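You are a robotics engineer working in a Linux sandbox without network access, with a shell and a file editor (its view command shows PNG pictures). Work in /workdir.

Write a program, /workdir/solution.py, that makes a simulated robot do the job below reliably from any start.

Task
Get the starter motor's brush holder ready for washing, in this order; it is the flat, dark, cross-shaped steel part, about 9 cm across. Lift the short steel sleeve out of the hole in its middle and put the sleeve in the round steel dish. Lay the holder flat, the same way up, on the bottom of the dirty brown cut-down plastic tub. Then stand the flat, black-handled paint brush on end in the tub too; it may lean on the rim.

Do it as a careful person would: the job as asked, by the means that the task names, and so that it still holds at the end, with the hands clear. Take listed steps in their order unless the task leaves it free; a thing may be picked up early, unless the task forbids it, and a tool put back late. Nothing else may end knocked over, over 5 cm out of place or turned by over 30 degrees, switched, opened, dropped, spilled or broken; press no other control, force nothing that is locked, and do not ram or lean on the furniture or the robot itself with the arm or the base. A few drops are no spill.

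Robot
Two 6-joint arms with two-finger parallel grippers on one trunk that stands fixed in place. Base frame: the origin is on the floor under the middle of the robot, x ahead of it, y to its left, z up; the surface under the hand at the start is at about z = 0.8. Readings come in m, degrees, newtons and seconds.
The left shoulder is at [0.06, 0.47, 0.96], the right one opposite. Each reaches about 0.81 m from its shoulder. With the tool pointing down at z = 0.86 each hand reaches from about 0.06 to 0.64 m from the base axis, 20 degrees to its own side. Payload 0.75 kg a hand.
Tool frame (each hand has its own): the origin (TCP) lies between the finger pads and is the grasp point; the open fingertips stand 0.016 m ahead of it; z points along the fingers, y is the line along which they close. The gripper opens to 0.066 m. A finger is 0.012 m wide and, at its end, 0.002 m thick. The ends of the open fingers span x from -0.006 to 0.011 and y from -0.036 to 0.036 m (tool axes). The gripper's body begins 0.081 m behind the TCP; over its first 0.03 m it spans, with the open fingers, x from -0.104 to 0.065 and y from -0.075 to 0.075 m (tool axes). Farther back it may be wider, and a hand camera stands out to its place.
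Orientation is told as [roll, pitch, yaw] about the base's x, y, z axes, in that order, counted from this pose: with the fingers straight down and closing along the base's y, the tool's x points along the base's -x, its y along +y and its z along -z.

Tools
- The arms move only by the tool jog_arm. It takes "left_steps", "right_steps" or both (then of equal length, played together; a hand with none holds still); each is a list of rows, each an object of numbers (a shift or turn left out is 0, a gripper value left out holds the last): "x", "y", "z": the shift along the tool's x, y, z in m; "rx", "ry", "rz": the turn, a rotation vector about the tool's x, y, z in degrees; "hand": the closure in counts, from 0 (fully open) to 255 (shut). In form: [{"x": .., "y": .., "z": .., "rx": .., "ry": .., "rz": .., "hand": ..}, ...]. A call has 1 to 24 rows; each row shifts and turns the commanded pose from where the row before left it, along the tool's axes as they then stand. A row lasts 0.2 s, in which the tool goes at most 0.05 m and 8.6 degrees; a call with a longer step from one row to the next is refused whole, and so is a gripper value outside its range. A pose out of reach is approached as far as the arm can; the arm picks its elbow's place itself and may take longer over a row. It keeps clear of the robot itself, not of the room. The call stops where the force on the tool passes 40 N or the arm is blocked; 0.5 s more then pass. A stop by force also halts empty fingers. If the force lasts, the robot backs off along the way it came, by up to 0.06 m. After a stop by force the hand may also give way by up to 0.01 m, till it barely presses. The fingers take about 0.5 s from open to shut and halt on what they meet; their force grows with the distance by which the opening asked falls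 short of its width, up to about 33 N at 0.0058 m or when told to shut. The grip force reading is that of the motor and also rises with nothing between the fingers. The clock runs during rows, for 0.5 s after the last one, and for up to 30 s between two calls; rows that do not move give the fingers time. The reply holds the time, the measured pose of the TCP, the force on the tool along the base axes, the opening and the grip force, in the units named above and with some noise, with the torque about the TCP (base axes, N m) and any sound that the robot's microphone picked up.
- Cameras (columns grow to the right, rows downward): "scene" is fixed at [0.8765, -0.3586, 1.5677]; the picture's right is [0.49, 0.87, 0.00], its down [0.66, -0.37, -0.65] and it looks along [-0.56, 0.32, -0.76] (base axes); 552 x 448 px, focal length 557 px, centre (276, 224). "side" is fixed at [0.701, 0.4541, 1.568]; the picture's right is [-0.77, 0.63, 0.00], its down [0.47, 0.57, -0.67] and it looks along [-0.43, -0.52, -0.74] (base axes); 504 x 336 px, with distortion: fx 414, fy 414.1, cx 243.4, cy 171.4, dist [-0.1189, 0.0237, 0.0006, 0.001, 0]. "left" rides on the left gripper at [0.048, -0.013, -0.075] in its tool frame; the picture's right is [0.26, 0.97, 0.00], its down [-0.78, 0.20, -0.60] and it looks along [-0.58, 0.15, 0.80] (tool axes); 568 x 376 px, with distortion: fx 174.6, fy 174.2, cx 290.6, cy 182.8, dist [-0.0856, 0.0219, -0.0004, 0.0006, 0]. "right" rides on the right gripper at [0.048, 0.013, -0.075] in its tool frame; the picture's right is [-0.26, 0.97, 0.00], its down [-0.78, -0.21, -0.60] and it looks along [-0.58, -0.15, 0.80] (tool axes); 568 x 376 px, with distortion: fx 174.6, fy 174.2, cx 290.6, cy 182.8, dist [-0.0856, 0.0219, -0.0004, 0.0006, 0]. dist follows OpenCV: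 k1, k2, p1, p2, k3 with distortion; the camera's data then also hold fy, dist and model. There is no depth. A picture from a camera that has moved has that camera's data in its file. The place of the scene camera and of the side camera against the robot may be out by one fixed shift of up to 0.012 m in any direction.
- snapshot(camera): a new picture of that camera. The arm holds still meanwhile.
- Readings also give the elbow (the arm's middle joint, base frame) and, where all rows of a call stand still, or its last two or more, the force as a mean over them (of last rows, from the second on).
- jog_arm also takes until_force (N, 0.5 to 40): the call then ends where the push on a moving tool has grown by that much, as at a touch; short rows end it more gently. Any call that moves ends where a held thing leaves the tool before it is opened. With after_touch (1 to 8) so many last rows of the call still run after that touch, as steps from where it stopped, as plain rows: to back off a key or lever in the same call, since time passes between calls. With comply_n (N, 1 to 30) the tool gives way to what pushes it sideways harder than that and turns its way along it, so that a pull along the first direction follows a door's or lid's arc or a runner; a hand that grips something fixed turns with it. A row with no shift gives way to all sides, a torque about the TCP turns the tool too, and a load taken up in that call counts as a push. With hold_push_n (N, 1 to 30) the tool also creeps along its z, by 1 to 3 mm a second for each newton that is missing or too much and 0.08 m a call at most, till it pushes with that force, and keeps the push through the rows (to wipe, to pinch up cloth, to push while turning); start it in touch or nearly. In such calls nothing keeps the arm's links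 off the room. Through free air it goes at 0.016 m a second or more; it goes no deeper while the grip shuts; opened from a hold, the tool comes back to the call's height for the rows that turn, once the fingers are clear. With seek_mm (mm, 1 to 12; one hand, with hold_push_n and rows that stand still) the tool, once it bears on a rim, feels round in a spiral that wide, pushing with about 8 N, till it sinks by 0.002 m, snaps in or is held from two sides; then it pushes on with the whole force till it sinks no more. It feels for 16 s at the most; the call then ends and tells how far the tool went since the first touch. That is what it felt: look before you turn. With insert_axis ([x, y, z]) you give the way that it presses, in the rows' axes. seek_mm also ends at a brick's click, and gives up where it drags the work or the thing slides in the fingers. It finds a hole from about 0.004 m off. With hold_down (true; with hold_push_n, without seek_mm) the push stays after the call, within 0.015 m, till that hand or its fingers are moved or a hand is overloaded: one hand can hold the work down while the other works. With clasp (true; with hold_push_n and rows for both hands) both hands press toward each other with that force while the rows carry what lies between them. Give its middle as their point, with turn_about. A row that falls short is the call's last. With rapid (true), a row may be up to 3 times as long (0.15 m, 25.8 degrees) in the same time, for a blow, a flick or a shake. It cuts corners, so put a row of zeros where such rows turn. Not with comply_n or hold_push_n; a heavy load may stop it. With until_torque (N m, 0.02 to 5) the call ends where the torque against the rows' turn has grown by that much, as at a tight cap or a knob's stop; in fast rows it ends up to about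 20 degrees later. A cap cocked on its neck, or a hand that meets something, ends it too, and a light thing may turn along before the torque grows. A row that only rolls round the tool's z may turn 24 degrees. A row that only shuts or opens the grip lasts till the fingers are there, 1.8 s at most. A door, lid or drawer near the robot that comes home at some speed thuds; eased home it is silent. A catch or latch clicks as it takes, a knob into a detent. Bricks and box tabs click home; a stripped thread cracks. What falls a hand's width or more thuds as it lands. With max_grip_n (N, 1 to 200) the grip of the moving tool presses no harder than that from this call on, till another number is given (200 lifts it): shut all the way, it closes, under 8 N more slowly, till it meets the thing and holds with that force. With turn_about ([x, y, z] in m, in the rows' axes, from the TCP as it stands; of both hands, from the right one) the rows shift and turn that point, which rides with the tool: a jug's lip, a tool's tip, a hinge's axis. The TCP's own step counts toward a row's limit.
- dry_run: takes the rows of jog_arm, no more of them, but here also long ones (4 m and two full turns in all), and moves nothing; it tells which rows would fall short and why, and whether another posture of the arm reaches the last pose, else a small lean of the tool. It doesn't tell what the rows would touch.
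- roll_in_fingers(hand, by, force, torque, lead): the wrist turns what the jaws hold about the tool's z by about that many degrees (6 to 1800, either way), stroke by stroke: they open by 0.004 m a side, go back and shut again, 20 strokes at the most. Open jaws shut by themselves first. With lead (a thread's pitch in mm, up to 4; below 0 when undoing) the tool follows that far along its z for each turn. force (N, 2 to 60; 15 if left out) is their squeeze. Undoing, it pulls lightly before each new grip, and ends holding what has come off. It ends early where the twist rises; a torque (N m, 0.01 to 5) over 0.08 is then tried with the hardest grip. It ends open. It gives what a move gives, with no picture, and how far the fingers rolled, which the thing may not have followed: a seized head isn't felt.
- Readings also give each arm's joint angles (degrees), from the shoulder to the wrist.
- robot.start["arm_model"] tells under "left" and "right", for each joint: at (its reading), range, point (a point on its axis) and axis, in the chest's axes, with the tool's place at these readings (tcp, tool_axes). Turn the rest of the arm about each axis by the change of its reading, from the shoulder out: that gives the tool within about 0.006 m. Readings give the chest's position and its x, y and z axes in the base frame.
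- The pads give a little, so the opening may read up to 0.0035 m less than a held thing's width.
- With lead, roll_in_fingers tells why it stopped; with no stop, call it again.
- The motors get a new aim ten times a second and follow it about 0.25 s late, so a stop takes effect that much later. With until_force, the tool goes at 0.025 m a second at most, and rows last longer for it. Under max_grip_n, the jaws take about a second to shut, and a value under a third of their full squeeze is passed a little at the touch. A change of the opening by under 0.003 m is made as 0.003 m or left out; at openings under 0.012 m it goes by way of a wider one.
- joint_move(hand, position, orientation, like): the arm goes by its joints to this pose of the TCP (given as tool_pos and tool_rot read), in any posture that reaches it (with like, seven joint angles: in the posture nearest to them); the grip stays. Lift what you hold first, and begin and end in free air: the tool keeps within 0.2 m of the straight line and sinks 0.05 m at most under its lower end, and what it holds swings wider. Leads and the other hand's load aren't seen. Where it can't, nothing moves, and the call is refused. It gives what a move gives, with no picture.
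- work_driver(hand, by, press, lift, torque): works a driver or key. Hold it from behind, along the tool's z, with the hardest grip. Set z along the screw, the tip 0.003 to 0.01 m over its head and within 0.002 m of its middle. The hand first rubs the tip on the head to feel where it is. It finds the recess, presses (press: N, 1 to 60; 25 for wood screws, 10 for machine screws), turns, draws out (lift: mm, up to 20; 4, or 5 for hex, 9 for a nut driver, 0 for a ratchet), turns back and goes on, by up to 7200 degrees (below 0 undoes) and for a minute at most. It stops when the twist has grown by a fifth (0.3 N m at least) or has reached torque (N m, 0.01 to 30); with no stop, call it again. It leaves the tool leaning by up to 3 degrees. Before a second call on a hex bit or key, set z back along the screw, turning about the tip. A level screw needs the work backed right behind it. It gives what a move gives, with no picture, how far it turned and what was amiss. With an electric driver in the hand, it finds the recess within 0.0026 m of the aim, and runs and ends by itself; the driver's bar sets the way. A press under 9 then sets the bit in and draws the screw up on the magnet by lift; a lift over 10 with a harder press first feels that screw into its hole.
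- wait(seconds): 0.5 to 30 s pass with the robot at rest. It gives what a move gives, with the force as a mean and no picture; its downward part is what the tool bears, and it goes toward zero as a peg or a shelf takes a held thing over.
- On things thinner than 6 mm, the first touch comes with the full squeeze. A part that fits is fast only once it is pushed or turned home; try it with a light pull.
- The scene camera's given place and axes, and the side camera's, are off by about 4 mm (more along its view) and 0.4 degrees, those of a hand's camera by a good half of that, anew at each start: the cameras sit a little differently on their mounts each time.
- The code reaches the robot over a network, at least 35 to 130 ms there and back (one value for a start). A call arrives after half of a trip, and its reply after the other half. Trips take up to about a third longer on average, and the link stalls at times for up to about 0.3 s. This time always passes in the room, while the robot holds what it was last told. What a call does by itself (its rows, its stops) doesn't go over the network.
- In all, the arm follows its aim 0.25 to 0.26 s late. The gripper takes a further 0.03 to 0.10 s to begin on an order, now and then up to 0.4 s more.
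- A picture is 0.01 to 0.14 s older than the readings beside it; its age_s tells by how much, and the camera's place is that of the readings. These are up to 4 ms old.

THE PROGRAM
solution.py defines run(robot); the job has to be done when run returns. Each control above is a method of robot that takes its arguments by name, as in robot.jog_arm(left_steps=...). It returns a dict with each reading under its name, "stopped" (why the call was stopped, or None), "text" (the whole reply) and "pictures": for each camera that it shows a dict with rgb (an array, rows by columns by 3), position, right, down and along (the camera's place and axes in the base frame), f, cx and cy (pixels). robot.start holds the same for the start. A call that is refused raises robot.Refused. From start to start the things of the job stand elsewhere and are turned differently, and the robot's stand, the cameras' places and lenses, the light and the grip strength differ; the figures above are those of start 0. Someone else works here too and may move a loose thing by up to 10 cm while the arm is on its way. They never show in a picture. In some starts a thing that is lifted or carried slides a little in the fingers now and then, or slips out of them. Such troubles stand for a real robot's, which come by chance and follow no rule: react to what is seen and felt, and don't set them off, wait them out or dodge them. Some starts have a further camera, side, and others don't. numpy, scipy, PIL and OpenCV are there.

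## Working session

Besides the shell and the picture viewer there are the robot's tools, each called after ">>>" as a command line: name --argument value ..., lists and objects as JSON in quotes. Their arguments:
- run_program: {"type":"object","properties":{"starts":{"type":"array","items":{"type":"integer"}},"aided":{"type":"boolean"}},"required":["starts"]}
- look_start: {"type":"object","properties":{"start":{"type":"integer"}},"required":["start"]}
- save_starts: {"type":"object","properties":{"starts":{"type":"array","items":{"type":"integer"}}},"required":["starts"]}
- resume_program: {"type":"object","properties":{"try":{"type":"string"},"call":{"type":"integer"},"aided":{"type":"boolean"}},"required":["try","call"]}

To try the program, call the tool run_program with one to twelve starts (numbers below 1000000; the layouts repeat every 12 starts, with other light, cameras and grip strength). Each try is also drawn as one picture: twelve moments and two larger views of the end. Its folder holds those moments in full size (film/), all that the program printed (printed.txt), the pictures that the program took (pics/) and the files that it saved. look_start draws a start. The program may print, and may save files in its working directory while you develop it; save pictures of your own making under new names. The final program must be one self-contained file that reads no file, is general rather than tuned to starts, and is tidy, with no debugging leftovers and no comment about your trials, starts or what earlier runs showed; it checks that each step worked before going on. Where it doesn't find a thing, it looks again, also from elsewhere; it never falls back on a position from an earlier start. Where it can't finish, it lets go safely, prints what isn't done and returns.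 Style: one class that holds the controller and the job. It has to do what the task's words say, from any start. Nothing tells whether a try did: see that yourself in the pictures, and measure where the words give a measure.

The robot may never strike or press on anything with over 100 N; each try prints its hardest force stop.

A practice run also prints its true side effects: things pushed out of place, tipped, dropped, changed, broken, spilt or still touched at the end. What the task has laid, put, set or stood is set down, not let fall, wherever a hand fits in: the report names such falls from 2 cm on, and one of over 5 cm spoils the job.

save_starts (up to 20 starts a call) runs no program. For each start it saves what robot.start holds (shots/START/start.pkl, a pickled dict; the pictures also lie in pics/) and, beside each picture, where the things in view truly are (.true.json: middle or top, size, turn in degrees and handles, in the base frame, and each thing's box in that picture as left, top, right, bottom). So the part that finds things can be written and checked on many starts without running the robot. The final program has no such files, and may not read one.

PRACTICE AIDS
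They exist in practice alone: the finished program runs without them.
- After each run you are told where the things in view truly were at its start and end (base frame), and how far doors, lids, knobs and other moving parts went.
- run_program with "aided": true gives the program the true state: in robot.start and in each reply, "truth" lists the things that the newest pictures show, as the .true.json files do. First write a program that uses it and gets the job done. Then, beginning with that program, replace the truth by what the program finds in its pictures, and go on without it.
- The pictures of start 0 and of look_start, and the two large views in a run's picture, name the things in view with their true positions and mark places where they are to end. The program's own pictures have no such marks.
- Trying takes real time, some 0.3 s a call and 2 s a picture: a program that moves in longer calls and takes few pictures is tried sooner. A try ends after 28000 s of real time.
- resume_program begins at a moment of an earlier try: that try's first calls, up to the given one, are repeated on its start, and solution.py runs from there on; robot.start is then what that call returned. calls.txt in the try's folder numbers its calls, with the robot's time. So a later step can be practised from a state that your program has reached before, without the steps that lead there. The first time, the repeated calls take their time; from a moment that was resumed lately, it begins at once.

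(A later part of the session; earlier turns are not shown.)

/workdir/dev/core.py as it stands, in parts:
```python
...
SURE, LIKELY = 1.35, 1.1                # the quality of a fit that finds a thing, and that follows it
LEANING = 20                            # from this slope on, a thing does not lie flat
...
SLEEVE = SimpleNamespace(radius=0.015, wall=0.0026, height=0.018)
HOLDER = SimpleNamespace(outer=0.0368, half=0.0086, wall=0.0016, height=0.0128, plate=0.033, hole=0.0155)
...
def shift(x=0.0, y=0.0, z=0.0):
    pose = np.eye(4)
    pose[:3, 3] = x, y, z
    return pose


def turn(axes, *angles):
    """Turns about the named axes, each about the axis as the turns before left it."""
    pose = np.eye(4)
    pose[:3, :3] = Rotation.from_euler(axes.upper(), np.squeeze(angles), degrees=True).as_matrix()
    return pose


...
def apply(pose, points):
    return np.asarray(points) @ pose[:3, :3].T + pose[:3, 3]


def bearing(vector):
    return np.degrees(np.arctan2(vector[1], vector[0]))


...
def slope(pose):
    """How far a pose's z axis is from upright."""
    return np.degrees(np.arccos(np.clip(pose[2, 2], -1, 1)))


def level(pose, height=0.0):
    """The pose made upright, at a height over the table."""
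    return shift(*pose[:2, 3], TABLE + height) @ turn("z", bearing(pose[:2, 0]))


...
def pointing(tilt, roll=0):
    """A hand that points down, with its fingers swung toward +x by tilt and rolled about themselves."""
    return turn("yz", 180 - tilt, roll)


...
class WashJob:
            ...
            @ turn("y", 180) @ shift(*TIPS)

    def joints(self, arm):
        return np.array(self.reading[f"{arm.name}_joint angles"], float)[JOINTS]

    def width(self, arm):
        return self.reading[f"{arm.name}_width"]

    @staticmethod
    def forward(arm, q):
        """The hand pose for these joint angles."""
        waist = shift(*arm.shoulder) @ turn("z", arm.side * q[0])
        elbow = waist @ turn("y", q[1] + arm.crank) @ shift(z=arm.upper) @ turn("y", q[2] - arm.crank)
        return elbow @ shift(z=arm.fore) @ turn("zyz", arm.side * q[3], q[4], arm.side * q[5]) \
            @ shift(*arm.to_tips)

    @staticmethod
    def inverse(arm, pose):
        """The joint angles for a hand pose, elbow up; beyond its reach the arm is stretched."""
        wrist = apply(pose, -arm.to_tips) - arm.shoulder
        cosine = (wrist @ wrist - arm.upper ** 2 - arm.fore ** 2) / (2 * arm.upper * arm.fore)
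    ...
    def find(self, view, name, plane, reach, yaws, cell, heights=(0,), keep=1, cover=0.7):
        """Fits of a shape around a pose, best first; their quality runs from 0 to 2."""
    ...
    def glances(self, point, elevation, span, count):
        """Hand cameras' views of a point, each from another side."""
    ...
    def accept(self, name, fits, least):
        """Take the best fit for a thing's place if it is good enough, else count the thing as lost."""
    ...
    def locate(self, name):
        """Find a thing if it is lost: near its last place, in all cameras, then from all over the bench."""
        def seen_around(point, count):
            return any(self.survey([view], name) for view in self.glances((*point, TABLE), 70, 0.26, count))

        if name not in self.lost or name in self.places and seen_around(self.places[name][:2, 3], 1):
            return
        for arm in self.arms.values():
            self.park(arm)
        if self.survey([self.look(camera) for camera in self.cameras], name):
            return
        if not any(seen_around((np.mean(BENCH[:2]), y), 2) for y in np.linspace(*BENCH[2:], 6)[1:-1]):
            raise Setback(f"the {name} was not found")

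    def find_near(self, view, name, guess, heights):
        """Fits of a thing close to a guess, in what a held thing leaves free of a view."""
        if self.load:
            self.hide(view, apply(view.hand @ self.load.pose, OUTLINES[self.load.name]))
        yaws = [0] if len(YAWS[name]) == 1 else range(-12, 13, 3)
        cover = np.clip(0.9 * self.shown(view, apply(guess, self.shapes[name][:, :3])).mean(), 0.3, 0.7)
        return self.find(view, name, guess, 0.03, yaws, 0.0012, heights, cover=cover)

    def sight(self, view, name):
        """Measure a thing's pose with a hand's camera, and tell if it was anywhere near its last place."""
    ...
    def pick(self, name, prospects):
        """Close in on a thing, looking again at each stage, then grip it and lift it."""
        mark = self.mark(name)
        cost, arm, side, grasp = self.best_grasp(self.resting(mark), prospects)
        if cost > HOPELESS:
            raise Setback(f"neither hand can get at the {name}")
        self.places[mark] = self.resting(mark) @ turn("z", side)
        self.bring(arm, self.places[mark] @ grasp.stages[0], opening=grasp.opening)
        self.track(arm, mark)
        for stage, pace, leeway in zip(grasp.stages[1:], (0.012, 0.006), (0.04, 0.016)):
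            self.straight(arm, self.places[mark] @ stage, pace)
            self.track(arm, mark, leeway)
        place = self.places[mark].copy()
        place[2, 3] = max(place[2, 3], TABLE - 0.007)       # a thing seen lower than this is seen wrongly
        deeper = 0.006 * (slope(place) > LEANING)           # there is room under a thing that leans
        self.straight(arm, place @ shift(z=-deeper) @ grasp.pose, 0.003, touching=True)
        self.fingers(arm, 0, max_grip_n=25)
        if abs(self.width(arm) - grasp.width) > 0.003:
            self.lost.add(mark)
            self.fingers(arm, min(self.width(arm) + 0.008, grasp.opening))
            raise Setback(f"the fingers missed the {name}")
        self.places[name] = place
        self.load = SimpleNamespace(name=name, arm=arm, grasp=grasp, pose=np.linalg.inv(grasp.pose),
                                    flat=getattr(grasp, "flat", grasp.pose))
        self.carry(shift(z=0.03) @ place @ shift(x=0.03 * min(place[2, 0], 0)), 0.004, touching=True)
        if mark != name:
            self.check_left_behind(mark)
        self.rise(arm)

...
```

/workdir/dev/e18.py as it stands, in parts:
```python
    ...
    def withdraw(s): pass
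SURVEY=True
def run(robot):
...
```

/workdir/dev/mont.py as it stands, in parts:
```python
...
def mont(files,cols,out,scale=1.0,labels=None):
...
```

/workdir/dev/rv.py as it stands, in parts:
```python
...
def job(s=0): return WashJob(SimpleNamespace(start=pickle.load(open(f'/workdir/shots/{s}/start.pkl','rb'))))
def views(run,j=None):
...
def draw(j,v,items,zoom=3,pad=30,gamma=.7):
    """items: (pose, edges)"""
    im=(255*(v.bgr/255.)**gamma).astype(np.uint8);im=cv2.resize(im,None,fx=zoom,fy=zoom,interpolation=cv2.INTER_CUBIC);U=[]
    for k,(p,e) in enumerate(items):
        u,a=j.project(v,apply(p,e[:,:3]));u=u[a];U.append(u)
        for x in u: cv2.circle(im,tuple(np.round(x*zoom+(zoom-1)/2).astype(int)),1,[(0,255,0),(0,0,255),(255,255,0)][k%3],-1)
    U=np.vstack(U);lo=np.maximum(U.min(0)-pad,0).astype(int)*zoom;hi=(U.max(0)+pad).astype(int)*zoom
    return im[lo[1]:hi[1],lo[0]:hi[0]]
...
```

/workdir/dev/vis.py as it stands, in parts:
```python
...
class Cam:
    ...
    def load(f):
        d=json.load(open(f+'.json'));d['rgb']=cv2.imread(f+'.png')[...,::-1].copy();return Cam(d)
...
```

```bash
cd /workdir && ls runs | wc -l; grep -l "slipped" runs/*/printed.txt | while read f; do echo "$f: $(grep slipped $f | tr '\n' ' ') $(grep -c 'Not done' $f)"; done | grep -v "^runs/063"; ls runs/063_start100 runs/063_start100/pics | head -50
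```

```text
275
runs/010_start1/printed.txt: Trying again: the brush slipped out of the fingers.  0
runs/010_start6/printed.txt: Trying again: the brush slipped out of the fingers.  0
runs/015_start48/printed.txt: Setback: the brush slipped out of the fingers.  0
runs/015_start51/printed.txt: Setback: the holder slipped out of the fingers. Setback: the brush slipped out of the fingers.  0
runs/015_start53/printed.txt: Setback: the holder slipped out of the fingers. Setback: the holder slipped out of the fingers. Setback: the brush slipped out of the fingers.  1
runs/015_start55/printed.txt: Setback: the holder slipped out of the fingers.  2
runs/016_start62/printed.txt: Setback: the holder slipped out of the fingers.  0
runs/016_start66/printed.txt: Setback: the holder slipped out of the fingers.  0
runs/016_start68/printed.txt: Setback: the holder slipped out of the fingers.  0
runs/016_start71/printed.txt: Setback: the holder slipped out of the fingers.  0
runs/017_start66/printed.txt: Setback: the holder slipped out of the fingers.  0
runs/017_start71/printed.txt: Setback: the holder slipped out of the fingers.  0
runs/018_start72/printed.txt: Setback: the sleeve slipped out of the fingers.  0
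runs/018_start73/printed.txt: Setback: the sleeve slipped out of the fingers.  3
runs/018_start74/printed.txt: Setback: the sleeve slipped out of the fingers.  3
runs/018_start75/printed.txt: Setback: the sleeve slipped out of the fingers.  0
runs/018_start76/printed.txt: Setback: the sleeve slipped out of the fingers.  0
runs/018_start77/printed.txt: Setback: the sleeve slipped out of the fingers.  3
runs/019_start89/printed.txt: Setback: the holder slipped out of the fingers.  0
runs/021_start108/printed.txt: Setback: the holder slipped out of the fingers. Setback: the holder slipped out of the fingers.  0
runs/029_start126/printed.txt: Setback: the holder slipped out of the fingers.  0
runs/031_start144/printed.txt: Setback: the holder slipped out of the fingers.  2
runs/031_start150/printed.txt: Setback: the holder slipped out of the fingers.  0
runs/032_start140/printed.txt: Setback: the holder slipped out of the fingers.  0
runs/035_start140/printed.txt: Setback: the brush slipped out of the fingers.  0
runs/040_start125/printed.txt: Setback: the holder slipped out of the fingers.  2
runs/045_start110/printed.txt: Setback: the upturned holder slipped out of the fingers.  0
runs/045_start118/printed.txt: Setback: the upturned holder slipped out of the fingers.  0
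runs/046_start167/printed.txt: Setback: the holder slipped out of the fingers.  0
runs/046_start168/printed.txt: Setback: the holder slipped out of the fingers.  0
runs/050_start110/printed.txt: Setback: the holder slipped out of the fingers.  0
runs/051_start177/printed.txt: Setback: the holder slipped out of the fingers.  0
runs/060_start118/printed.txt: Setback: the holder slipped out of the fingers.  0
runs/062_start184/printed.txt: Setback: the sleeve slipped out of the fingers.  3
runs/062_start190/printed.txt: Setback: the holder slipped out of the fingers.  0
runs/063_start100:
calls.txt
drives.pkl
film
film.png
log.txt
pics
printed.txt
solution.py
views.pkl

runs/063_start100/pics:
000_left.json
000_left.png
000_right.json
000_right.png
000_scene.json
000_scene.png
000_side.json
000_side.png
004_left.json
004_left.png
007_left.json
007_left.png
009_left.json
009_left.png
015_left.json
015_left.png
019_scene.json
019_scene.png
021_left.json
021_left.png
024_left.json
024_left.png
026_left.json
026_left.png
```

```bash
cd /workdir && for d in runs/063_*; do echo "$d $(grep SLIP $d/printed.txt)"; done; cat runs/062_start184/printed.txt; cat dev/mont.py; ls dev
```

```text
runs/063_start100 SLIP AT [0.4 0.2 0.8] LIES [0.4 0.  0.8] 41
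runs/063_start101 SLIP AT [0.3 0.1 0.8] LIES [ 0.4 -0.1  0.8] 29
runs/063_start102 SLIP AT [0.3 0.2 0.8] LIES [0.4 0.  0.8] 180
runs/063_start103 SLIP AT [ 0.4 -0.1  0.8] LIES [ 0.4 -0.1  0.8] 29
runs/063_start104 SLIP AT [0.5 0.  0.8] LIES [ 0.5 -0.   0.8] 6
runs/063_start105 SLIP AT [0.5 0.2 0.8] LIES [0.5 0.2 0.8] 0
runs/063_start106 SLIP AT [0.4 0.2 0.8] LIES [ 0.4 -0.   0.8] 31
runs/063_start107 SLIP AT [0.3 0.3 0.8] LIES [0.3 0.3 0.8] 0
runs/063_start108 
runs/063_start109 SLIP AT [0.5 0.1 0.8] LIES [0.5 0.1 0.8] 0
Setback: the left arm was stopped: stopped in row 4 (left hand): the held thing left the tool; the commanded pose is now the measured one.
Setback: the sleeve slipped out of the fingers.
Setback: the sleeve is not where it was.
Setback: the sleeve has been moved.
Setback: the sleeve is not where it was.
Setback: the sleeve is not where it was.
Setback: the sleeve has been moved.
Setback: the sleeve is not where it was.
Not done: the sleeve is not in its place in the dish.
Not done: the holder is not in its place in the tub.
Not done: the brush is not in its place in the tub.
import sys,cv2,numpy as np
def mont(files,cols,out,scale=1.0,labels=None):
    ims=[cv2.imread(f) if isinstance(f,str) else f for f in files]
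    ims=[i for i in ims if i is not None]
    ims=[cv2.resize(i,None,fx=scale,fy=scale,interpolation=cv2.INTER_CUBIC if scale>1 else cv2.INTER_AREA) for i in ims]
    h=max(i.shape[0] for i in ims);w=max(i.shape[1] for i in ims)
    rows=(len(ims)+cols-1)//cols
    M=np.zeros((rows*h,cols*w,3),np.uint8)
    for k,i in enumerate(ims):
        r,c=divmod(k,cols);M[r*h:r*h+i.shape[0],c*w:c*w+i.shape[1]]=i
        cv2.putText(M,str(labels[k]) if labels else str(k),(c*w+3,r*h+14),0,0.5,(0,255,255),1)
    cv2.imwrite(out,M)
if __name__=='__main__':
    mont(sys.argv[4:],int(sys.argv[2]),sys.argv[1],float(sys.argv[3]))
an1.py
an2.py
base.py
build.sh
clear.py
clear2.py
core.py
crop.py
dbg.py
e1.py
e10.py
e11.py
e12.py
e13.py
e14.py
e15.py
e16.py
e17.py
e18.py
e2.py
e3.py
e4.py
e5.py
e6.py
e7.py
e8.py
e9.py
fb.sh
fing.py
fitb.py
fitb2.py
fitf.py
fith.py
gr.sh
kin.py
lg.sh
lst.py
mnt.py
mont.py
probe.py
rv.py
scal.py
seat.py
sm.sh
t_140.py
t_144.py
t_172.py
t_172b.py
t_acr.py
t_cal.py
t_dr.py
t_dr2.py
t_drag.py
t_drift.py
t_end.py
t_end2.py
t_first.py
t_floor.py
t_foot.py
t_fz.py
t_hand.py
t_hand2.py
t_hand3.py
t_hand4.py
t_hts.py
t_in.py
t_in2.py
t_in3.py
t_lag.py
t_lag2.py
t_lag3.py
t_lean.py
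t_lean2.py
t_lie.py
t_over.py
t_pitch.py
t_pl2.py
t_plan.py
t_q.py
t_rel.py
t_rise.py
t_scene.py
t_seat2.py
t_seat3.py
t_seat4.py
t_seatavg.py
t_seatset.py
t_seatview.py
t_share.py
t_shift.py
t_short.py
t_stand.py
t_steps.py
t_survey.py
t_top.py
t_track.py
t_up.py
t_vis.py
ts1.py
ts2.py
vis.py
zm.py
```

```bash
cd /workdir && cat dev/rv.py; cat dev/t_172.py | head -40; python3 - <<'E'
import pickle,numpy as np,glob
np.set_printoptions(precision=4,suppress=True)
for d in sorted(glob.glob('runs/063_*')):
    V=pickle.load(open(d+'/views.pkl','rb'))
    t=V[-1]['truth']
    print(d,[(v['call'],v['camera']) for v in V[-4:]],t['sleeve']['centre'],t['sleeve']['tilt'],t['sleeve']['yaw'],t['holder']['centre'],t['holder']['tilt'],t['holder']['yaw'])
E
```

```text
"""load the views of a run"""
import sys,pickle,glob,json;sys.path.insert(0,'/workdir/dev')
from core import *
from mont import mont
np.set_printoptions(precision=1,suppress=True,linewidth=200)
def job(s=0): return WashJob(SimpleNamespace(start=pickle.load(open(f'/workdir/shots/{s}/start.pkl','rb'))))
def views(run,j=None):
    j=j or job();V=pickle.load(open(f'/workdir/runs/{run}/views.pkl','rb'))
    F=[f for f in sorted(glob.glob(f'/workdir/runs/{run}/pics/*.png')) if not f.split('/')[-1].startswith('000')]
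    out=[]
    for d,f in zip(V,F):
        assert f.endswith(d['camera']+'.png'),(f,d['camera'])
        v=SimpleNamespace(**d);v.file=f;v.bgr=cv2.imread(f);rgb=v.bgr[...,::-1].astype(np.float32);v.image=np.sqrt(rgb+4)
        v.free=np.ones(rgb.shape[:2],np.uint8)
        if v.hand is not None:
            for s in (-1, 1):
                corners = j.finger_corners(v.width, s)
                for near, far in zip(corners, corners[1:]):
                    points = np.linspace(near, far, 6).reshape(-1, 3)
                    pixels, ahead = j.project(v, apply(v.hand, points))
                    if ahead.sum() > 2: cv2.fillConvexPoly(v.free, cv2.convexHull(pixels[ahead].round().astype(np.int32)), 0)
            v.free[-len(rgb) // 4:] = 0
        v.free[[0, -1]] = v.free[:, [0, -1]] = 0
        v.free = cv2.erode(v.free, np.ones((5, 5), np.uint8));out.append(v)
        if v.load and v.hand is not None and v.camera==v.load[1]: j.hide(v,apply(v.hand@v.load[2],OUTLINES[v.load[0]]))
    return out
def draw(j,v,items,zoom=3,pad=30,gamma=.7):
    """items: (pose, edges)"""
    im=(255*(v.bgr/255.)**gamma).astype(np.uint8);im=cv2.resize(im,None,fx=zoom,fy=zoom,interpolation=cv2.INTER_CUBIC);U=[]
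    for k,(p,e) in enumerate(items):
        u,a=j.project(v,apply(p,e[:,:3]));u=u[a];U.append(u)
        for x in u: cv2.circle(im,tuple(np.round(x*zoom+(zoom-1)/2).astype(int)),1,[(0,255,0),(0,0,255),(255,255,0)][k%3],-1)
    U=np.vstack(U);lo=np.maximum(U.min(0)-pad,0).astype(int)*zoom;hi=(U.max(0)+pad).astype(int)*zoom
    return im[lo[1]:hi[1],lo[0]:hi[0]]
if __name__=='__main__':
    ims=[];L=[]
    for a in sys.argv[3:]:
        run,calls=a.split(':')
        V=views(run)
        for c in calls.split(','):
            for v in V:
                if v.call==int(c): ims.append(v.bgr);L.append(f'{run} {c}')
    mont(ims,int(sys.argv[1]),'/tmp/m.png',float(sys.argv[2]),L)
import sys,json;sys.path.insert(0,'/workdir/dev')
from rv import *
from PIL import Image
run='051_start172'
j=job(172)
def pic(n):
    d=json.load(open(f'/workdir/runs/{run}/pics/{n}.json'));d['rgb']=np.array(Image.open(f'/workdir/runs/{run}/pics/{n}.png').convert('RGB'));return d
arm=j.arms['right'];j.calibrate(arm,pic('000_right'))
print('mount',between(arm.given_mount,arm.mount)*[1e3,1e3,1e3,1,1,1])
j.reading=dict(j.reading)
def view(n,w):
    j.reading['right_width']=w;v=j.make_view('right',pic(n));v.bgr=cv2.imread(f'/workdir/runs/{run}/pics/{n}.png');return v
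def fmt(p): return f"{(p[:3,3]*1e3).round(1)} yaw {bearing(p[:2,0]):.1f} slope {slope(p):.1f}"
j.places['brush']=shift(.496,-.145,.8)@turn('z',-24)
for n in('064_right','066_right','069_right'):
    v=view(n,.04);j.sight(v,'brush');print(n,fmt(j.places['brush']),'hand in brush',between(j.places['brush'],v.hand)[:3]*1e3,180-slope(np.linalg.inv(j.places['brush'])@v.hand))
tilt=float(sys.argv[1]) if len(sys.argv)>1 else 35
g=[g for g in j.brush_grasps() if g.tilt==tilt and g.roll][0]
j.load=SimpleNamespace(name='brush',arm=arm,grasp=g,first_grasp=g,pose=np.linalg.inv(g.pose))
j.places['tub']=shift(.547,.017,.8);ims=[];L=[]
for n in('078','080','084'):
    v=view(n+'_right',.0125)
    try: j.check_seat(v)
    except Setback as e: print(e,j.load.grasp.tilt,between(g.pose,j.load.grasp.pose)*[1e3,1e3,1e3,1,1,1])
    ok=j.sight(v,'tub');b=v.hand@j.load.pose;print(n,ok,fmt(j.places['tub']),'foot',between(j.places['tub'],b@FOOT)[:3]*1e3,'lean',slope(np.linalg.inv(j.places['tub'])@b)-90)
    ims.append(draw(j,v,[(j.places['tub'],j.shapes['tub']),(b,j.shapes['brush'])],zoom=2));L.append(n)
for n in('089','094','096','099','101','103'):
    v=view(n+'_right',.0125);j.look=lambda c:v
    b=v.hand@j.load.pose
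    guess=j.places['tub'];guess=guess@shift(z=between(guess,b@FOOT)[2]-TUB.floor)
    F=j.find_near(v,'tub',guess,(-.006,-.003,0,.003,.006))
    t=j.tub_around(b);ok=t is not j.places['tub']
    if n!='089': j.places['tub']=t
    aside=between(b,t@shift(z=TUB.height))[1];lack=GRIP_OUT-np.hypot(*between(t,b@shift(y=aside)@GRIP)[:2])
    print(n,ok,[round(f.quality,2) for f in F],fmt(t),'foot',between(t,b@FOOT)[:3]*1e3,'lean %.1f'%(slope(np.linalg.inv(t)@b)-90),'aside %.1f lack %.1f'%(aside*1e3,lack*1e3),'hand',v.hand[:3,3]*1e3,'tilt %.1f'%(180-slope(v.hand)))
    ims.append(draw(j,v,[(t,j.shapes['tub']),(b,j.shapes['brush'])],zoom=2));L.append(n)
mont(ims,3,'/tmp/m.png',1.,L)
runs/063_start100 [(15, 'scene'), (17, 'left'), (19, 'left'), (21, 'left')] [0.404, 0.009, 0.817] 41 -117.0 [0.413, 0.0, 0.806] 0 -90.0
runs/063_start101 [(15, 'scene'), (17, 'left'), (19, 'left'), (23, 'right')] [0.358, -0.098, 0.815] 29 -100.0 [0.36, -0.1, 0.806] 0 -90.0
runs/063_start102 [(15, 'scene'), (17, 'left'), (19, 'left'), (21, 'left')] [0.366, 0.004, 0.809] 180 98.0 [0.358, -0.05, 0.806] 0 -91.0
runs/063_start103 [(13, 'scene'), (15, 'left'), (17, 'left'), (19, 'left')] [0.359, -0.098, 0.815] 29 -94.0 [0.36, -0.1, 0.806] 0 -90.0
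runs/063_start104 [(13, 'scene'), (15, 'left'), (17, 'left'), (19, 'left')] [0.46, -0.001, 0.811] 6 -92.0 [0.46, 0.0, 0.806] 0 -90.0
runs/063_start105 [(18, 'scene'), (20, 'left'), (22, 'left'), (24, 'left')] [0.514, 0.213, 0.823] 0 -61.0 [0.41, -0.05, 0.806] 0 -90.0
runs/063_start106 [(15, 'scene'), (17, 'left'), (19, 'left'), (21, 'left')] [0.41, -0.044, 0.815] 31 -91.0 [0.41, -0.05, 0.806] 0 -90.0
runs/063_start107 [(15, 'scene'), (17, 'left'), (19, 'left'), (21, 'left')] [0.334, 0.256, 0.823] 0 -83.0 [0.41, 0.0, 0.806] 0 -90.0
runs/063_start108 [(66, 'scene'), (67, 'right'), (68, 'left'), (69, 'side')] [0.665, 0.131, 0.816] 91 36.0 [0.411, -0.052, 0.806] 0 -90.0
runs/063_start109 [(18, 'scene'), (20, 'left'), (22, 'left'), (24, 'left')] [0.465, 0.143, 0.823] 0 -81.0 [0.408, -0.1, 0.806] 0 -90.0
```

```bash
cd /workdir && cat > dev/t_cock.py <<'E'
import sys;sys.path.insert(0,'/workdir/dev')
from rv import *
import time
j=job();ims=[];L=[]
def fmt(p): return f"{(p[:3,3]*1e3).round(1)} up {p[:3,2].round(2)*100} slope {slope(p):.0f}"
for s in (100,101,103,104,106,102):
    for v in views(f'063_start{s}',j)[-3:]:
        T=v.truth;j.places=dict(v.places);j.load=None
        h=j.places['holder'];F=j.find_near(v,'holder',h,(-.012,-.006,0,.006,.012))
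        if not F: print(s,'no holder');continue
        h=F[0].pose;t=time.time();fits=[]
        for az,tilt in [(0,0)]+list(product(range(0,360,45),(20,40))):
            plane=h@shift(z=.009+.008*tilt/40)@turn('zy',az,tilt)@shift(z=-SLEEVE.height/2)
            fits+=j.find(v,'sleeve',plane,.02,[0],.0012)
        fits.sort(key=lambda f:-f.quality);f=fits[0]
        c=apply(np.linalg.inv(level(h))@level(h)@np.linalg.inv(h)@f.pose,(0,0,.009));c=level(h)[:3,:3]@c
        print(s,v.call,'holder q %.2f'%F[0].quality,'q %.2f'%f.quality,'centre',c*1e3,'true',(np.array(T['sleeve']['centre'])-[*T['holder']['centre'][:2],.8])*1e3,'slope %.0f'%slope(np.linalg.inv(h)@f.pose),T['sleeve']['tilt'],'%.1fs'%(time.time()-t),[round(g.quality,2) for g in fits[1:4]])
        ims.append(draw(j,v,[(h,j.shapes['holder'][::3]),(f.pose,j.shapes['sleeve'][::2])],zoom=3,pad=15));L.append(f'{s} {v.call}')
mont(ims,6,'/tmp/m.png',1.,L)
E
python3 dev/t_cock.py
```

```text
100 17 holder q 1.62 q 1.03 centre [-20.4  -4.9  -5.1] true [-9.  9. 17.] slope 22 41 0.1s [1.0, 0.98, 0.95]
100 19 holder q 1.67 q 1.10 centre [  7.8 -28.7 -13.1] true [-9.  9. 17.] slope 22 41 0.1s [1.08, 1.03, 1.0]
100 21 holder q 1.55 q 1.34 centre [-9.6  8.4 15.3] true [-9.  9. 17.] slope 40 41 0.1s [1.23, 1.15, 1.14]
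101 17 holder q 1.78 q 1.55 centre [-2.3 -0.  13.6] true [-2.  2. 15.] slope 29 29 0.1s [1.52, 1.43, 1.33]
101 19 holder q 1.83 q 1.30 centre [ 3.  -2.6  7.6] true [-2.  2. 15.] slope 23 29 0.1s [1.26, 1.16, 1.13]
101 23 holder q 1.77 q 1.39 centre [-3.2 -0.1 16.2] true [-2.  2. 15.] slope 24 29 0.1s [1.36, 1.36, 1.34]
103 15 holder q 1.77 q 1.12 centre [-2.3  2.  14.8] true [-1.  2. 15.] slope 29 29 0.1s [1.12, 1.02, 0.95]
103 17 holder q 1.77 q 1.31 centre [-0.8  1.8 12.7] true [-1.  2. 15.] slope 29 29 0.1s [1.2, 1.2, 0.99]
103 19 holder q 1.70 q 1.66 centre [-2.9  1.5 14. ] true [-1.  2. 15.] slope 30 29 0.1s [1.63, 1.52, 1.48]
104 15 holder q 1.80 q 1.60 centre [-2.6  3.7 16.2] true [ 0. -1. 11.] slope 13 6 0.1s [1.57, 1.57, 1.56]
104 17 holder q 1.80 q 1.61 centre [-1.3 -0.2 11.9] true [ 0. -1. 11.] slope 4 6 0.1s [1.57, 1.53, 1.53]
104 19 holder q 1.84 q 1.53 centre [-2.1 -2.2 13.2] true [ 0. -1. 11.] slope 10 6 0.1s [1.44, 1.4, 1.39]
106 17 holder q 1.67 q 1.26 centre [ 2.1  3.4 12.1] true [ 0.  6. 15.] slope 25 31 0.1s [1.1, 1.09, 1.08]
106 19 holder q 1.69 q 1.75 centre [-0.   7.6 16. ] true [ 0.  6. 15.] slope 32 31 0.1s [1.7, 1.59, 1.52]
106 21 holder q 1.73 q 1.45 centre [-2.9  2.8  9.4] true [ 0.  6. 15.] slope 28 31 0.1s [1.24, 1.24, 1.2]
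102 17 holder q 1.77 q 1.13 centre [26.  -4.9 -3. ] true [ 8. 54.  9.] slope 18 180 0.1s [1.11, 1.11, 1.01]
102 19 holder q 1.76 q 1.16 centre [19.4 -8.7 -7. ] true [ 8. 54.  9.] slope 19 180 0.1s [1.14, 1.1, 1.09]
102 21 holder q 1.84 q 1.18 centre [-13.   -2.3 -12.3] true [ 8. 54.  9.] slope 39 180 0.1s [1.08, 1.02, 0.96]
```

View /tmp/m.png

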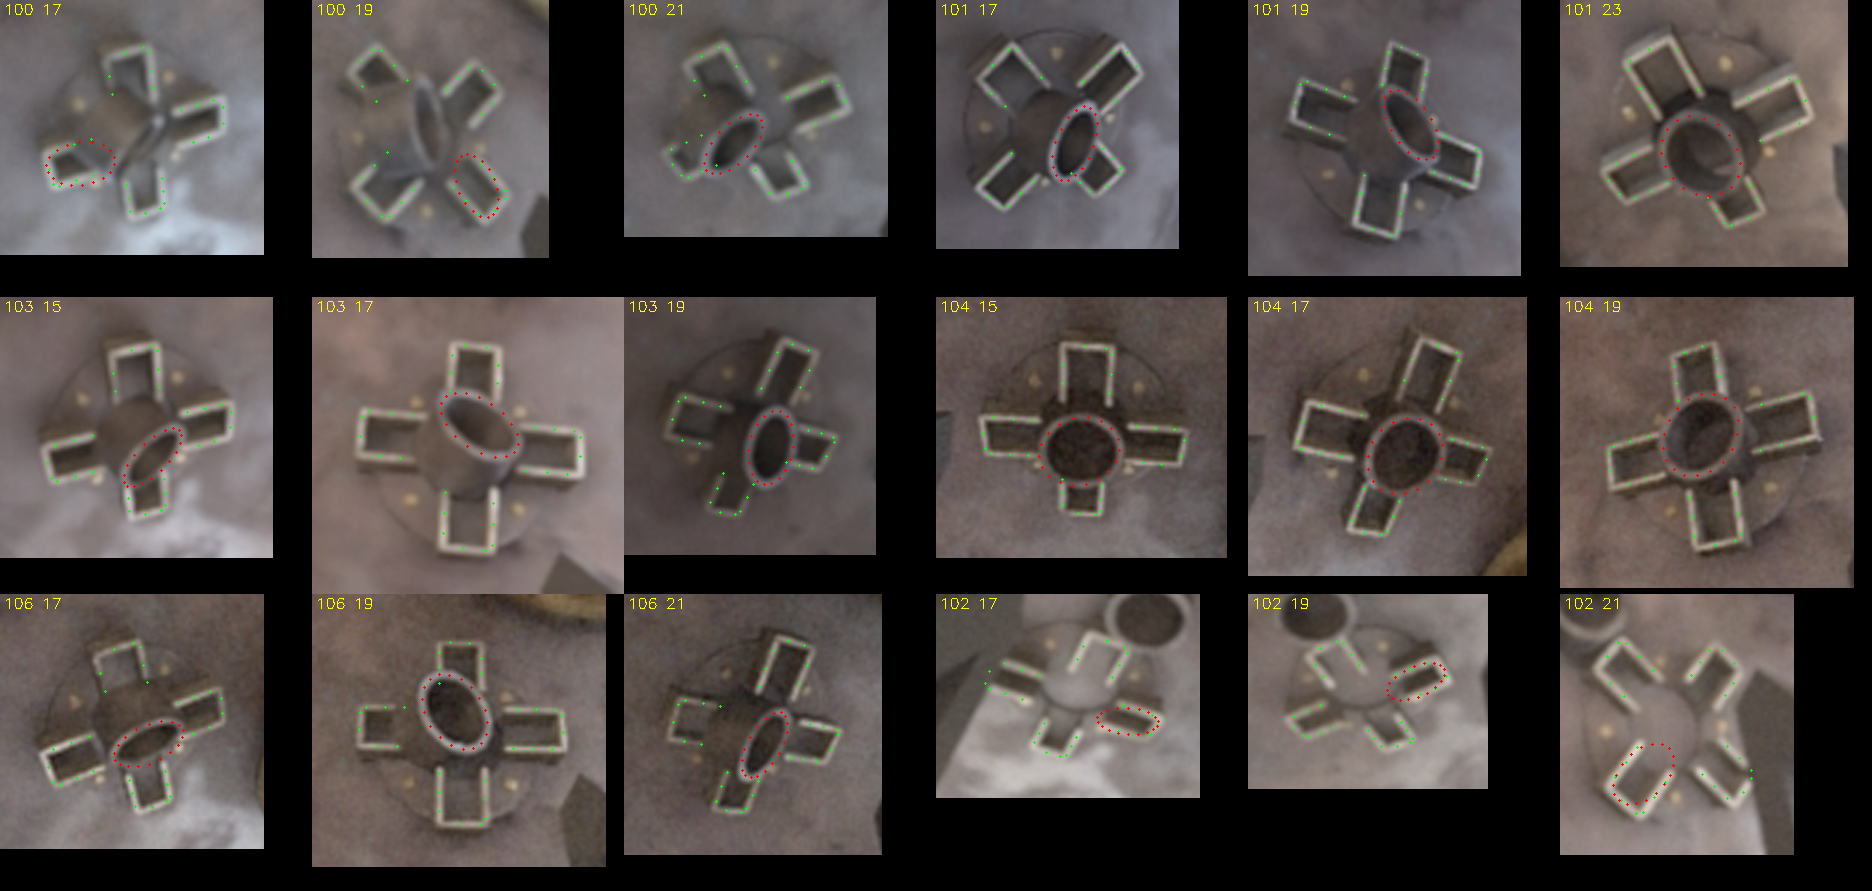

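```bash
cd /workdir && python3 - <<'E'
import re
p='src/50_find.py';s=open(p).read()
old='''        if name not in self.lost or name in self.places and seen_around(self.places[name][:2, 3], 1):
            return
'''
new='''        if name not in self.lost or name == "sleeve" and self.fell_back():
            return
        if name in self.places and seen_around(self.places[name][:2, 3], 1):
            return
'''
assert old in s;s=s.replace(old,new)
old='''    def find_near(self, view, name, guess, heights):'''
new='''    def fell_back(self):
        """Look whether the sleeve has fallen back into the holder, or lies aslant on it."""
        planes = [shift(z=HOLDER.height) @ turn("zy", azimuth, tilt) @ shift(z=-SLEEVE.height / 2)
                  for azimuth, tilt in [(0, 0), *product(range(0, 360, 45), (20, 40))]]
        for view in self.glances(self.places["holder"][:3, 3], 70, 0.16, 3):
            if not self.sight(view, "holder"):
                continue
            holder = self.places["holder"]
            fits = [fit for plane in planes for fit in self.find(view, "sleeve", holder @ plane, 0.02, [0], 0.0012)]
            if self.accept("sleeve", fits, SURE):
                seat = np.linalg.inv(holder) @ self.places.pop("sleeve")
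                if slope(seat) > LEANING or np.hypot(*seat[:2, 3]) > SLEEVE.radius / 2:
                    tilt = turn("zy", bearing(seat[:2, 2]), slope(seat))
                    self.places["sleeve"] = holder @ shift(*seat[:3, 3]) @ tilt
                return True
        return False

    def find_near(self, view, name, guess, heights):'''
assert old in s;s=s.replace(old,new);open(p,'w').write(s)
p='src/60_job.py';s=open(p).read()
old='''    @staticmethod
    def sleeve_grasps():
        """Across the sleeve, with the fingers in two of the holder's open channels."""
        return [SimpleNamespace(pose=shift(z=0.008) @ pointing(tilt, roll), sides=range(0, 360, 90),
'''
new='''    def sleeve_grasps(self):
        """Across the sleeve, with the fingers in two of the holder's open channels.
        One that lies aslant is taken by the two sides that are equally high."""
        aslant = "sleeve" in self.places and slope(self.places["sleeve"]) > LEANING
        return [SimpleNamespace(pose=shift(z=0.008) @ pointing(tilt, roll), sides=range(0, 360, 180 if aslant else 90),
'''
assert old in s;s=s.replace(old,new)
old='''        deeper = 0.006 * (slope(place) > LEANING)           # there is room under a thing that leans
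'''
new='''        deeper = 0.006 * (name == "brush" and slope(place) > LEANING)       # there is room under a brush that leans
'''
assert old in s;s=s.replace(old,new);open(p,'w').write(s)
E
sed -i 's/^SURVEY=True/SURVEY=False/' dev/e18.py; dev/build.sh dev dev/e18.py; awk 'length>120' dev/core.py
```

```text
(no output)
```

>>> run_program --starts '[100,101,102,103,104,106]' --aided true

```text
start 100: the program ran to its end; ended at 165 s after 99 calls; force stops 0; side effects: keeper sleeve was let fall 5 cm into its place; picture: runs/064_start100/film.png
truly, at the start (base frame, m): keeper sleeve middle [0.41, 0.0, 0.809], turned -90.0 degrees; dish top [0.383, 0.245, 0.814], turned 50.0 degrees; brush holder middle [0.41, 0.0, 0.806], turned -90.0 degrees; wash tub top [0.55, 0.02, 0.804], turned -90.0 degrees; paint brush middle [0.496, -0.145, 0.806], turned -24.0 degrees; cut-down tub middle [0.55, 0.02, 0.837], turned -90.0 degrees; steel parts dish middle [0.383, 0.245, 0.821], turned 50.0 degrees; scrap of emery cloth middle [0.662, -0.165, 0.806], its own corners [[0.646, -0.122, 0.805], [0.642, -0.207, 0.807], [0.679, -0.208, 0.806], [0.682, -0.124, 0.807]], 94% lying open
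truly, at the end (base frame, m): keeper sleeve middle [0.417, 0.0, 0.815], turned -155.0 degrees; dish top [0.383, 0.245, 0.814], turned 50.0 degrees; brush holder middle [0.414, 0.001, 0.806], turned -90.0 degrees; wash tub top [0.55, 0.02, 0.804], turned -90.0 degrees; paint brush middle [0.496, -0.145, 0.806], turned -24.0 degrees; cut-down tub middle [0.55, 0.02, 0.837], turned -90.0 degrees; steel parts dish middle [0.383, 0.245, 0.821], turned 50.0 degrees; taped carton middle [0.705, 0.063, 0.818], turned -89.0 degrees; spotted rag middle [0.754, 0.19, 0.807], its own corners [[0.652, 0.3, 0.801], [0.653, 0.093, 0.801], [0.852, 0.102, 0.801], [0.861, 0.278, 0.801]], 74% lying open; tester switch middle [0.668, 0.532, 0.824], turned to -17.9 degrees (shut -18.0, open 18.0)
truly, parts that move: centre plate turns from 0 (shut) to 360 (open) degrees: 0 at the start, 0 to 0 on the way, 0 at the end; shift fork turns from 0 (shut) to 22 (open) degrees: -0 at the start, -0 to -0 on the way, -0 at the end; drive pinion slides from 0 (shut) to 15 (open) mm: -0 at the start, -0 to -0 on the way, -0 at the end; tester switch turns from -18 (shut) to 18 (open) degrees: -17.9 at the start, -17.9 to -17.9 on the way, -17.9 at the end; spring coil slides from 0 (shut) to 5 (open) mm: 0 at the start, 0 to 0 on the way, 0 at the end
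Setback: the sleeve slipped out of the fingers.
Setback: the sleeve is not where it was.
Setback: the sleeve is not where it was.

start 101: the program ran to its end; ended at 75 s after 43 calls; force stops 0; side effects: none; picture: runs/064_start101/film.png
truly, at the start (base frame, m): keeper sleeve middle [0.36, -0.1, 0.809], turned -90.0 degrees; dish top [0.352, 0.123, 0.814], turned -78.0 degrees; brush holder middle [0.36, -0.1, 0.806], turned -90.0 degrees; wash tub top [0.5, -0.08, 0.804], turned -90.0 degrees; paint brush middle [0.441, -0.352, 0.806], turned 62.0 degrees; cut-down tub middle [0.5, -0.08, 0.837], turned -90.0 degrees; steel parts dish middle [0.352, 0.123, 0.821], turned -78.0 degrees; taped carton middle [0.655, -0.037, 0.818], turned -89.0 degrees
truly, at the end (base frame, m): keeper sleeve middle [0.351, 0.121, 0.823], turned -78.0 degrees; dish top [0.352, 0.123, 0.814], turned -78.0 degrees; brush holder middle [0.359, -0.098, 0.806], turned -90.0 degrees; wash tub top [0.5, -0.08, 0.804], turned -90.0 degrees; paint brush middle [0.441, -0.352, 0.806], turned 62.0 degrees; cut-down tub middle [0.5, -0.08, 0.837], turned -90.0 degrees; steel parts dish middle [0.352, 0.123, 0.821], turned -78.0 degrees; taped carton middle [0.655, -0.037, 0.818], turned -89.0 degrees; spotted rag middle [0.704, 0.09, 0.807], its own corners [[0.602, 0.2, 0.801], [0.603, -0.007, 0.801], [0.802, 0.002, 0.801], [0.811, 0.178, 0.801]], 74% lying open; carbon brush middle [0.628, -0.358, 0.811], turned -80.0 degrees; scrap of emery cloth middle [0.612, -0.265, 0.806], its own corners [[0.596, -0.222, 0.805], [0.592, -0.307, 0.807], [0.629, -0.308, 0.806], [0.632, -0.224, 0.807]], 94% lying open; carbon brush middle [0.64, -0.322, 0.811],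 turned 10.0 degrees; centre plate middle [0.707, -0.141, 0.839], turned to 0.0 degrees (shut 0.0, open 360.0)
truly, parts that move: centre plate turns from 0 (shut) to 360 (open) degrees: 0 at the start, 0 to 0 on the way, 0 at the end; shift fork turns from 0 (shut) to 22 (open) degrees: -0 at the start, -0 to -0 on the way, -0 at the end; drive pinion slides from 0 (shut) to 15 (open) mm: -0 at the start, -0 to -0 on the way, -0 at the end
Setback: the sleeve slipped out of the fingers.

start 102: the program ran to its end; ended at 32 s after 16 calls; force stops 0; side effects: keeper was dropped, not set down; keeper sleeve was let fall 6 cm into its place; picture: runs/064_start102/film.png
truly, at the start (base frame, m): keeper sleeve middle [0.36, -0.05, 0.809], turned -90.0 degrees; dish top [0.34, 0.155, 0.814], turned 54.0 degrees; brush holder middle [0.36, -0.05, 0.806], turned -90.0 degrees; wash tub top [0.5, -0.03, 0.804], turned -90.0 degrees; paint brush middle [0.361, -0.272, 0.806], turned 32.0 degrees; cut-down tub middle [0.5, -0.03, 0.837], turned -90.0 degrees; steel parts dish middle [0.34, 0.155, 0.821], turned 54.0 degrees; scrap of emery cloth middle [0.612, -0.215, 0.806], its own corners [[0.596, -0.172, 0.805], [0.592, -0.257, 0.807], [0.629, -0.258, 0.806], [0.632, -0.174, 0.807]], 94% lying open; carbon brush middle [0.628, -0.308, 0.811], turned -80.0 degrees; carbon brush middle [0.64, -0.272, 0.811], turned 10.0 degrees; starter armature middle [0.691, -0.11, 0.834], turned -131.0 degrees; solenoid plunger middle [0.672, -0.205, 0.813], turned -80.0 degrees; shift fork middle [0.717, -0.088, 0.868], turned to -0.0 degrees (shut 0.0, open 22.0); centre plate middle [0.707, -0.091, 0.839], turned to 0.0 degrees (shut 0.0, open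 360.0); taped carton middle [0.655, 0.013, 0.818], turned -89.0 degrees; rubber ring middle [0.722, -0.183, 0.806], turned -90.0 degrees
truly, at the end (base frame, m): keeper sleeve middle [0.345, 0.114, 0.823], turned -84.0 degrees; dish top [0.34, 0.155, 0.814], turned 54.0 degrees; brush holder middle [0.359, -0.049, 0.806], turned -89.0 degrees; wash tub top [0.5, -0.03, 0.804], turned -90.0 degrees; paint brush middle [0.361, -0.272, 0.806], turned 32.0 degrees; cut-down tub middle [0.5, -0.03, 0.837], turned -90.0 degrees; steel parts dish middle [0.34, 0.155, 0.821], turned 54.0 degrees; taped carton middle [0.655, 0.013, 0.818], turned -89.0 degrees; spotted rag middle [0.704, 0.14, 0.807], its own corners [[0.602, 0.25, 0.801], [0.603, 0.043, 0.801], [0.802, 0.052, 0.801], [0.811, 0.228, 0.801]], 74% lying open; carbon brush middle [0.628, -0.308, 0.811], turned -80.0 degrees; scrap of emery cloth middle [0.612, -0.215, 0.806], its own corners [[0.596, -0.172, 0.805], [0.592, -0.257, 0.807], [0.629, -0.258, 0.806], [0.632, -0.174, 0.807]], 94% lying open
truly, parts that move: shift fork turns from 0 (shut) to 22 (open) degrees: -0 at the start, -0 to -0 on the way, -0 at the end; centre plate turns from 0 (shut) to 360 (open) degrees: 0 at the start, 0 to 0 on the way, 0 at the end; drive pinion slides from 0 (shut) to 15 (open) mm: -0 at the start, -0 to -0 on the way, -0 at the end
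Setback: the sleeve slipped out of the fingers.

start 103: the program ran to its end; ended at 36 s after 18 calls; force stops 0; side effects: none; picture: runs/064_start103/film.png
truly, at the start (base frame, m): keeper sleeve middle [0.36, -0.1, 0.809], turned -90.0 degrees; dish top [0.393, 0.114, 0.814], turned 24.0 degrees; brush holder middle [0.36, -0.1, 0.806], turned -90.0 degrees; wash tub top [0.5, -0.08, 0.804], turned -90.0 degrees; paint brush middle [0.372, -0.276, 0.806], turned -81.0 degrees; cut-down tub middle [0.5, -0.08, 0.837], turned -90.0 degrees; steel parts dish middle [0.393, 0.114, 0.821], turned 24.0 degrees; scrap of emery cloth middle [0.612, -0.265, 0.806], its own corners [[0.596, -0.222, 0.805], [0.592, -0.307, 0.807], [0.629, -0.308, 0.806], [0.632, -0.224, 0.807]], 94% lying open; taped carton middle [0.655, -0.037, 0.818], turned -89.0 degrees
truly, at the end (base frame, m): keeper sleeve middle [0.36, -0.099, 0.815], turned -94.0 degrees; dish top [0.393, 0.114, 0.814], turned 24.0 degrees; brush holder middle [0.36, -0.1, 0.806], turned -90.0 degrees; wash tub top [0.5, -0.08, 0.804], turned -90.0 degrees; paint brush middle [0.372, -0.276, 0.806], turned -81.0 degrees; cut-down tub middle [0.5, -0.08, 0.837], turned -90.0 degrees; steel parts dish middle [0.393, 0.114, 0.821], turned 24.0 degrees; taped carton middle [0.655, -0.037, 0.818], turned -89.0 degrees; spotted rag middle [0.704, 0.09, 0.807], its own corners [[0.602, 0.2, 0.801], [0.603, -0.007, 0.801], [0.802, 0.002, 0.801], [0.811, 0.178, 0.801]], 74% lying open; starter armature middle [0.691, -0.16, 0.834], turned -131.0 degrees; centre plate middle [0.707, -0.141, 0.839], turned to 0.0 degrees (shut 0.0, open 360.0); scrap of emery cloth middle [0.612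, -0.265, 0.806], its own corners [[0.596, -0.222, 0.805], [0.592, -0.307, 0.807], [0.629, -0.308, 0.806], [0.632, -0.224, 0.807]], 94% lying open; shift fork middle [0.717, -0.138, 0.868], turned to -0.0 degrees (shut 0.0, open 22.0); drive pinion middle [0.727, -0.117, 0.834], slid to -0.0 (shut 0.0, open 0.015)
truly, parts that move: centre plate turns from 0 (shut) to 360 (open) degrees: 0 at the start, 0 to 0 on the way, 0 at the end; shift fork turns from 0 (shut) to 22 (open) degrees: -0 at the start, -0 to -0 on the way, -0 at the end; drive pinion slides from 0 (shut) to 15 (open) mm: -0 at the start, -0 to -0 on the way, -0 at the end
Setback: the sleeve slipped out of the fingers.

start 104: the program ran to its end; ended at 69 s after 41 calls; force stops 0; side effects: none; picture: runs/064_start104/film.png
truly, at the start (base frame, m): keeper sleeve middle [0.46, 0.0, 0.809], turned -90.0 degrees; dish top [0.525, 0.21, 0.814], turned -122.0 degrees; brush holder middle [0.46, 0.0, 0.806], turned -90.0 degrees; wash tub top [0.584, -0.056, 0.804], turned -9.0 degrees; paint brush middle [0.469, -0.268, 0.806], turned -174.0 degrees; cut-down tub middle [0.584, -0.056, 0.837], turned -9.0 degrees; steel parts dish middle [0.525, 0.21, 0.821], turned -122.0 degrees
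truly, at the end (base frame, m): keeper sleeve middle [0.526, 0.209, 0.823], turned -57.0 degrees; dish top [0.525, 0.21, 0.814], turned -122.0 degrees; brush holder middle [0.462, 0.001, 0.806], turned -90.0 degrees; wash tub top [0.584, -0.056, 0.804], turned -9.0 degrees; paint brush middle [0.469, -0.268, 0.806], turned -174.0 degrees; cut-down tub middle [0.584, -0.056, 0.837], turned -9.0 degrees; steel parts dish middle [0.525, 0.21, 0.821], turned -122.0 degrees; taped carton middle [0.755, 0.063, 0.818], turned -89.0 degrees; spotted rag middle [0.804, 0.19, 0.807], its own corners [[0.702, 0.3, 0.801], [0.703, 0.093, 0.801], [0.902, 0.102, 0.801], [0.911, 0.278, 0.801]], 74% lying open; tester switch middle [0.718, 0.532, 0.824], turned to -17.9 degrees (shut -18.0, open 18.0); centre plate middle [0.807, -0.041, 0.839], turned to 0.0 degrees (shut 0.0, open 360.0); drive pinion middle [0.827, -0.017, 0.834], slid to -0.0 (shut 0.0, open 0.015); shift fork middle [0.817, -0.038, 0.868], turned to -0.0 degrees (shut 0.0, open 22.0); starter armature middle [0.791, -0.06, 0.834], turned -131.0 degrees; grease brush middle [0.903, 0.354, 0.803], turned 2.0 degrees; scrap of emery cloth middle [0.712, -0.165, 0.806], its own corners [[0.696, -0.122, 0.805], [0.692, -0.207, 0.807], [0.729, -0.208, 0.806], [0.732, -0.124, 0.807]], 94% lying open
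truly, parts that move: centre plate turns from 0 (shut) to 360 (open) degrees: 0 at the start, 0 to 0 on the way, 0 at the end; shift fork turns from 0 (shut) to 22 (open) degrees: -0 at the start, -0 to -0 on the way, -0 at the end; drive pinion slides from 0 (shut) to 15 (open) mm: -0 at the start, -0 to -0 on the way, -0 at the end; tester switch turns from -18 (shut) to 18 (open) degrees: -17.9 at the start, -17.9 to -17.9 on the way, -17.9 at the end
Setback: the sleeve slipped out of the fingers.

start 106: the program ran to its end; ended at 116 s after 60 calls; force stops 0; side effects: none; picture: runs/064_start106/film.png
truly, at the start (base frame, m): keeper sleeve middle [0.41, -0.05, 0.809], turned -90.0 degrees; dish top [0.448, 0.187, 0.814], turned 129.0 degrees; brush holder middle [0.41, -0.05, 0.806], turned -90.0 degrees; paint brush middle [0.419, -0.274, 0.806], turned 32.0 degrees; cut-down tub middle [0.518, -0.106, 0.837], turned 1.0 degrees; steel parts dish middle [0.448, 0.187, 0.821], turned 129.0 degrees; scrap of emery cloth middle [0.662, -0.215, 0.806], its own corners [[0.646, -0.172, 0.805], [0.642, -0.257, 0.807], [0.679, -0.258, 0.806], [0.682, -0.174, 0.807]], 94% lying open; carbon brush middle [0.678, -0.308, 0.811], turned -80.0 degrees; carbon brush middle [0.69, -0.272, 0.811], turned 10.0 degrees
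truly, at the end (base frame, m): keeper sleeve middle [0.448, 0.186, 0.823], turned 4.0 degrees; dish top [0.448, 0.187, 0.814], turned 129.0 degrees; brush holder middle [0.412, -0.051, 0.806], turned -91.0 degrees; wash tub top [0.548, -0.101, 0.804], turned 0.0 degrees; paint brush middle [0.419, -0.274, 0.806], turned 32.0 degrees; cut-down tub middle [0.548, -0.101, 0.837], turned 0.0 degrees; steel parts dish middle [0.448, 0.187, 0.821], turned 129.0 degrees; taped carton middle [0.705, 0.013, 0.818], turned -89.0 degrees; spotted rag middle [0.754, 0.14, 0.807], its own corners [[0.652, 0.25, 0.801], [0.653, 0.043, 0.801], [0.852, 0.052, 0.801], [0.861, 0.228, 0.801]], 74% lying open; centre plate middle [0.757, -0.091, 0.839], turned to 0.0 degrees (shut 0.0, open 360.0); drive pinion middle [0.777, -0.067, 0.834], slid to -0.0 (shut 0.0, open 0.015); shift fork middle [0.767, -0.088, 0.868], turned to -0.0 degrees (shut 0.0, open 22.0); starter armature middle [0.741, -0.11, 0.834], turned -131.0 degrees; grease brush middle [0.853, 0.304, 0.803], turned 2.0 degrees
truly, parts that move: centre plate turns from 0 (shut) to 360 (open) degrees: 0 at the start, 0 to 0 on the way, 0 at the end; shift fork turns from 0 (shut) to 22 (open) degrees: -0 at the start, -0 to -0 on the way, -0 at the end; drive pinion slides from 0 (shut) to 15 (open) mm: -0 at the start, -0 to -0 on the way, -0 at the end; tester switch turns from -18 (shut) to 18 (open) degrees: -17.9 at the start, -17.9 to -17.9 on the way, -17.9 at the end
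Setback: the sleeve slipped out of the fingers.
Setback: the sleeve has to be taken in another grasp.
```

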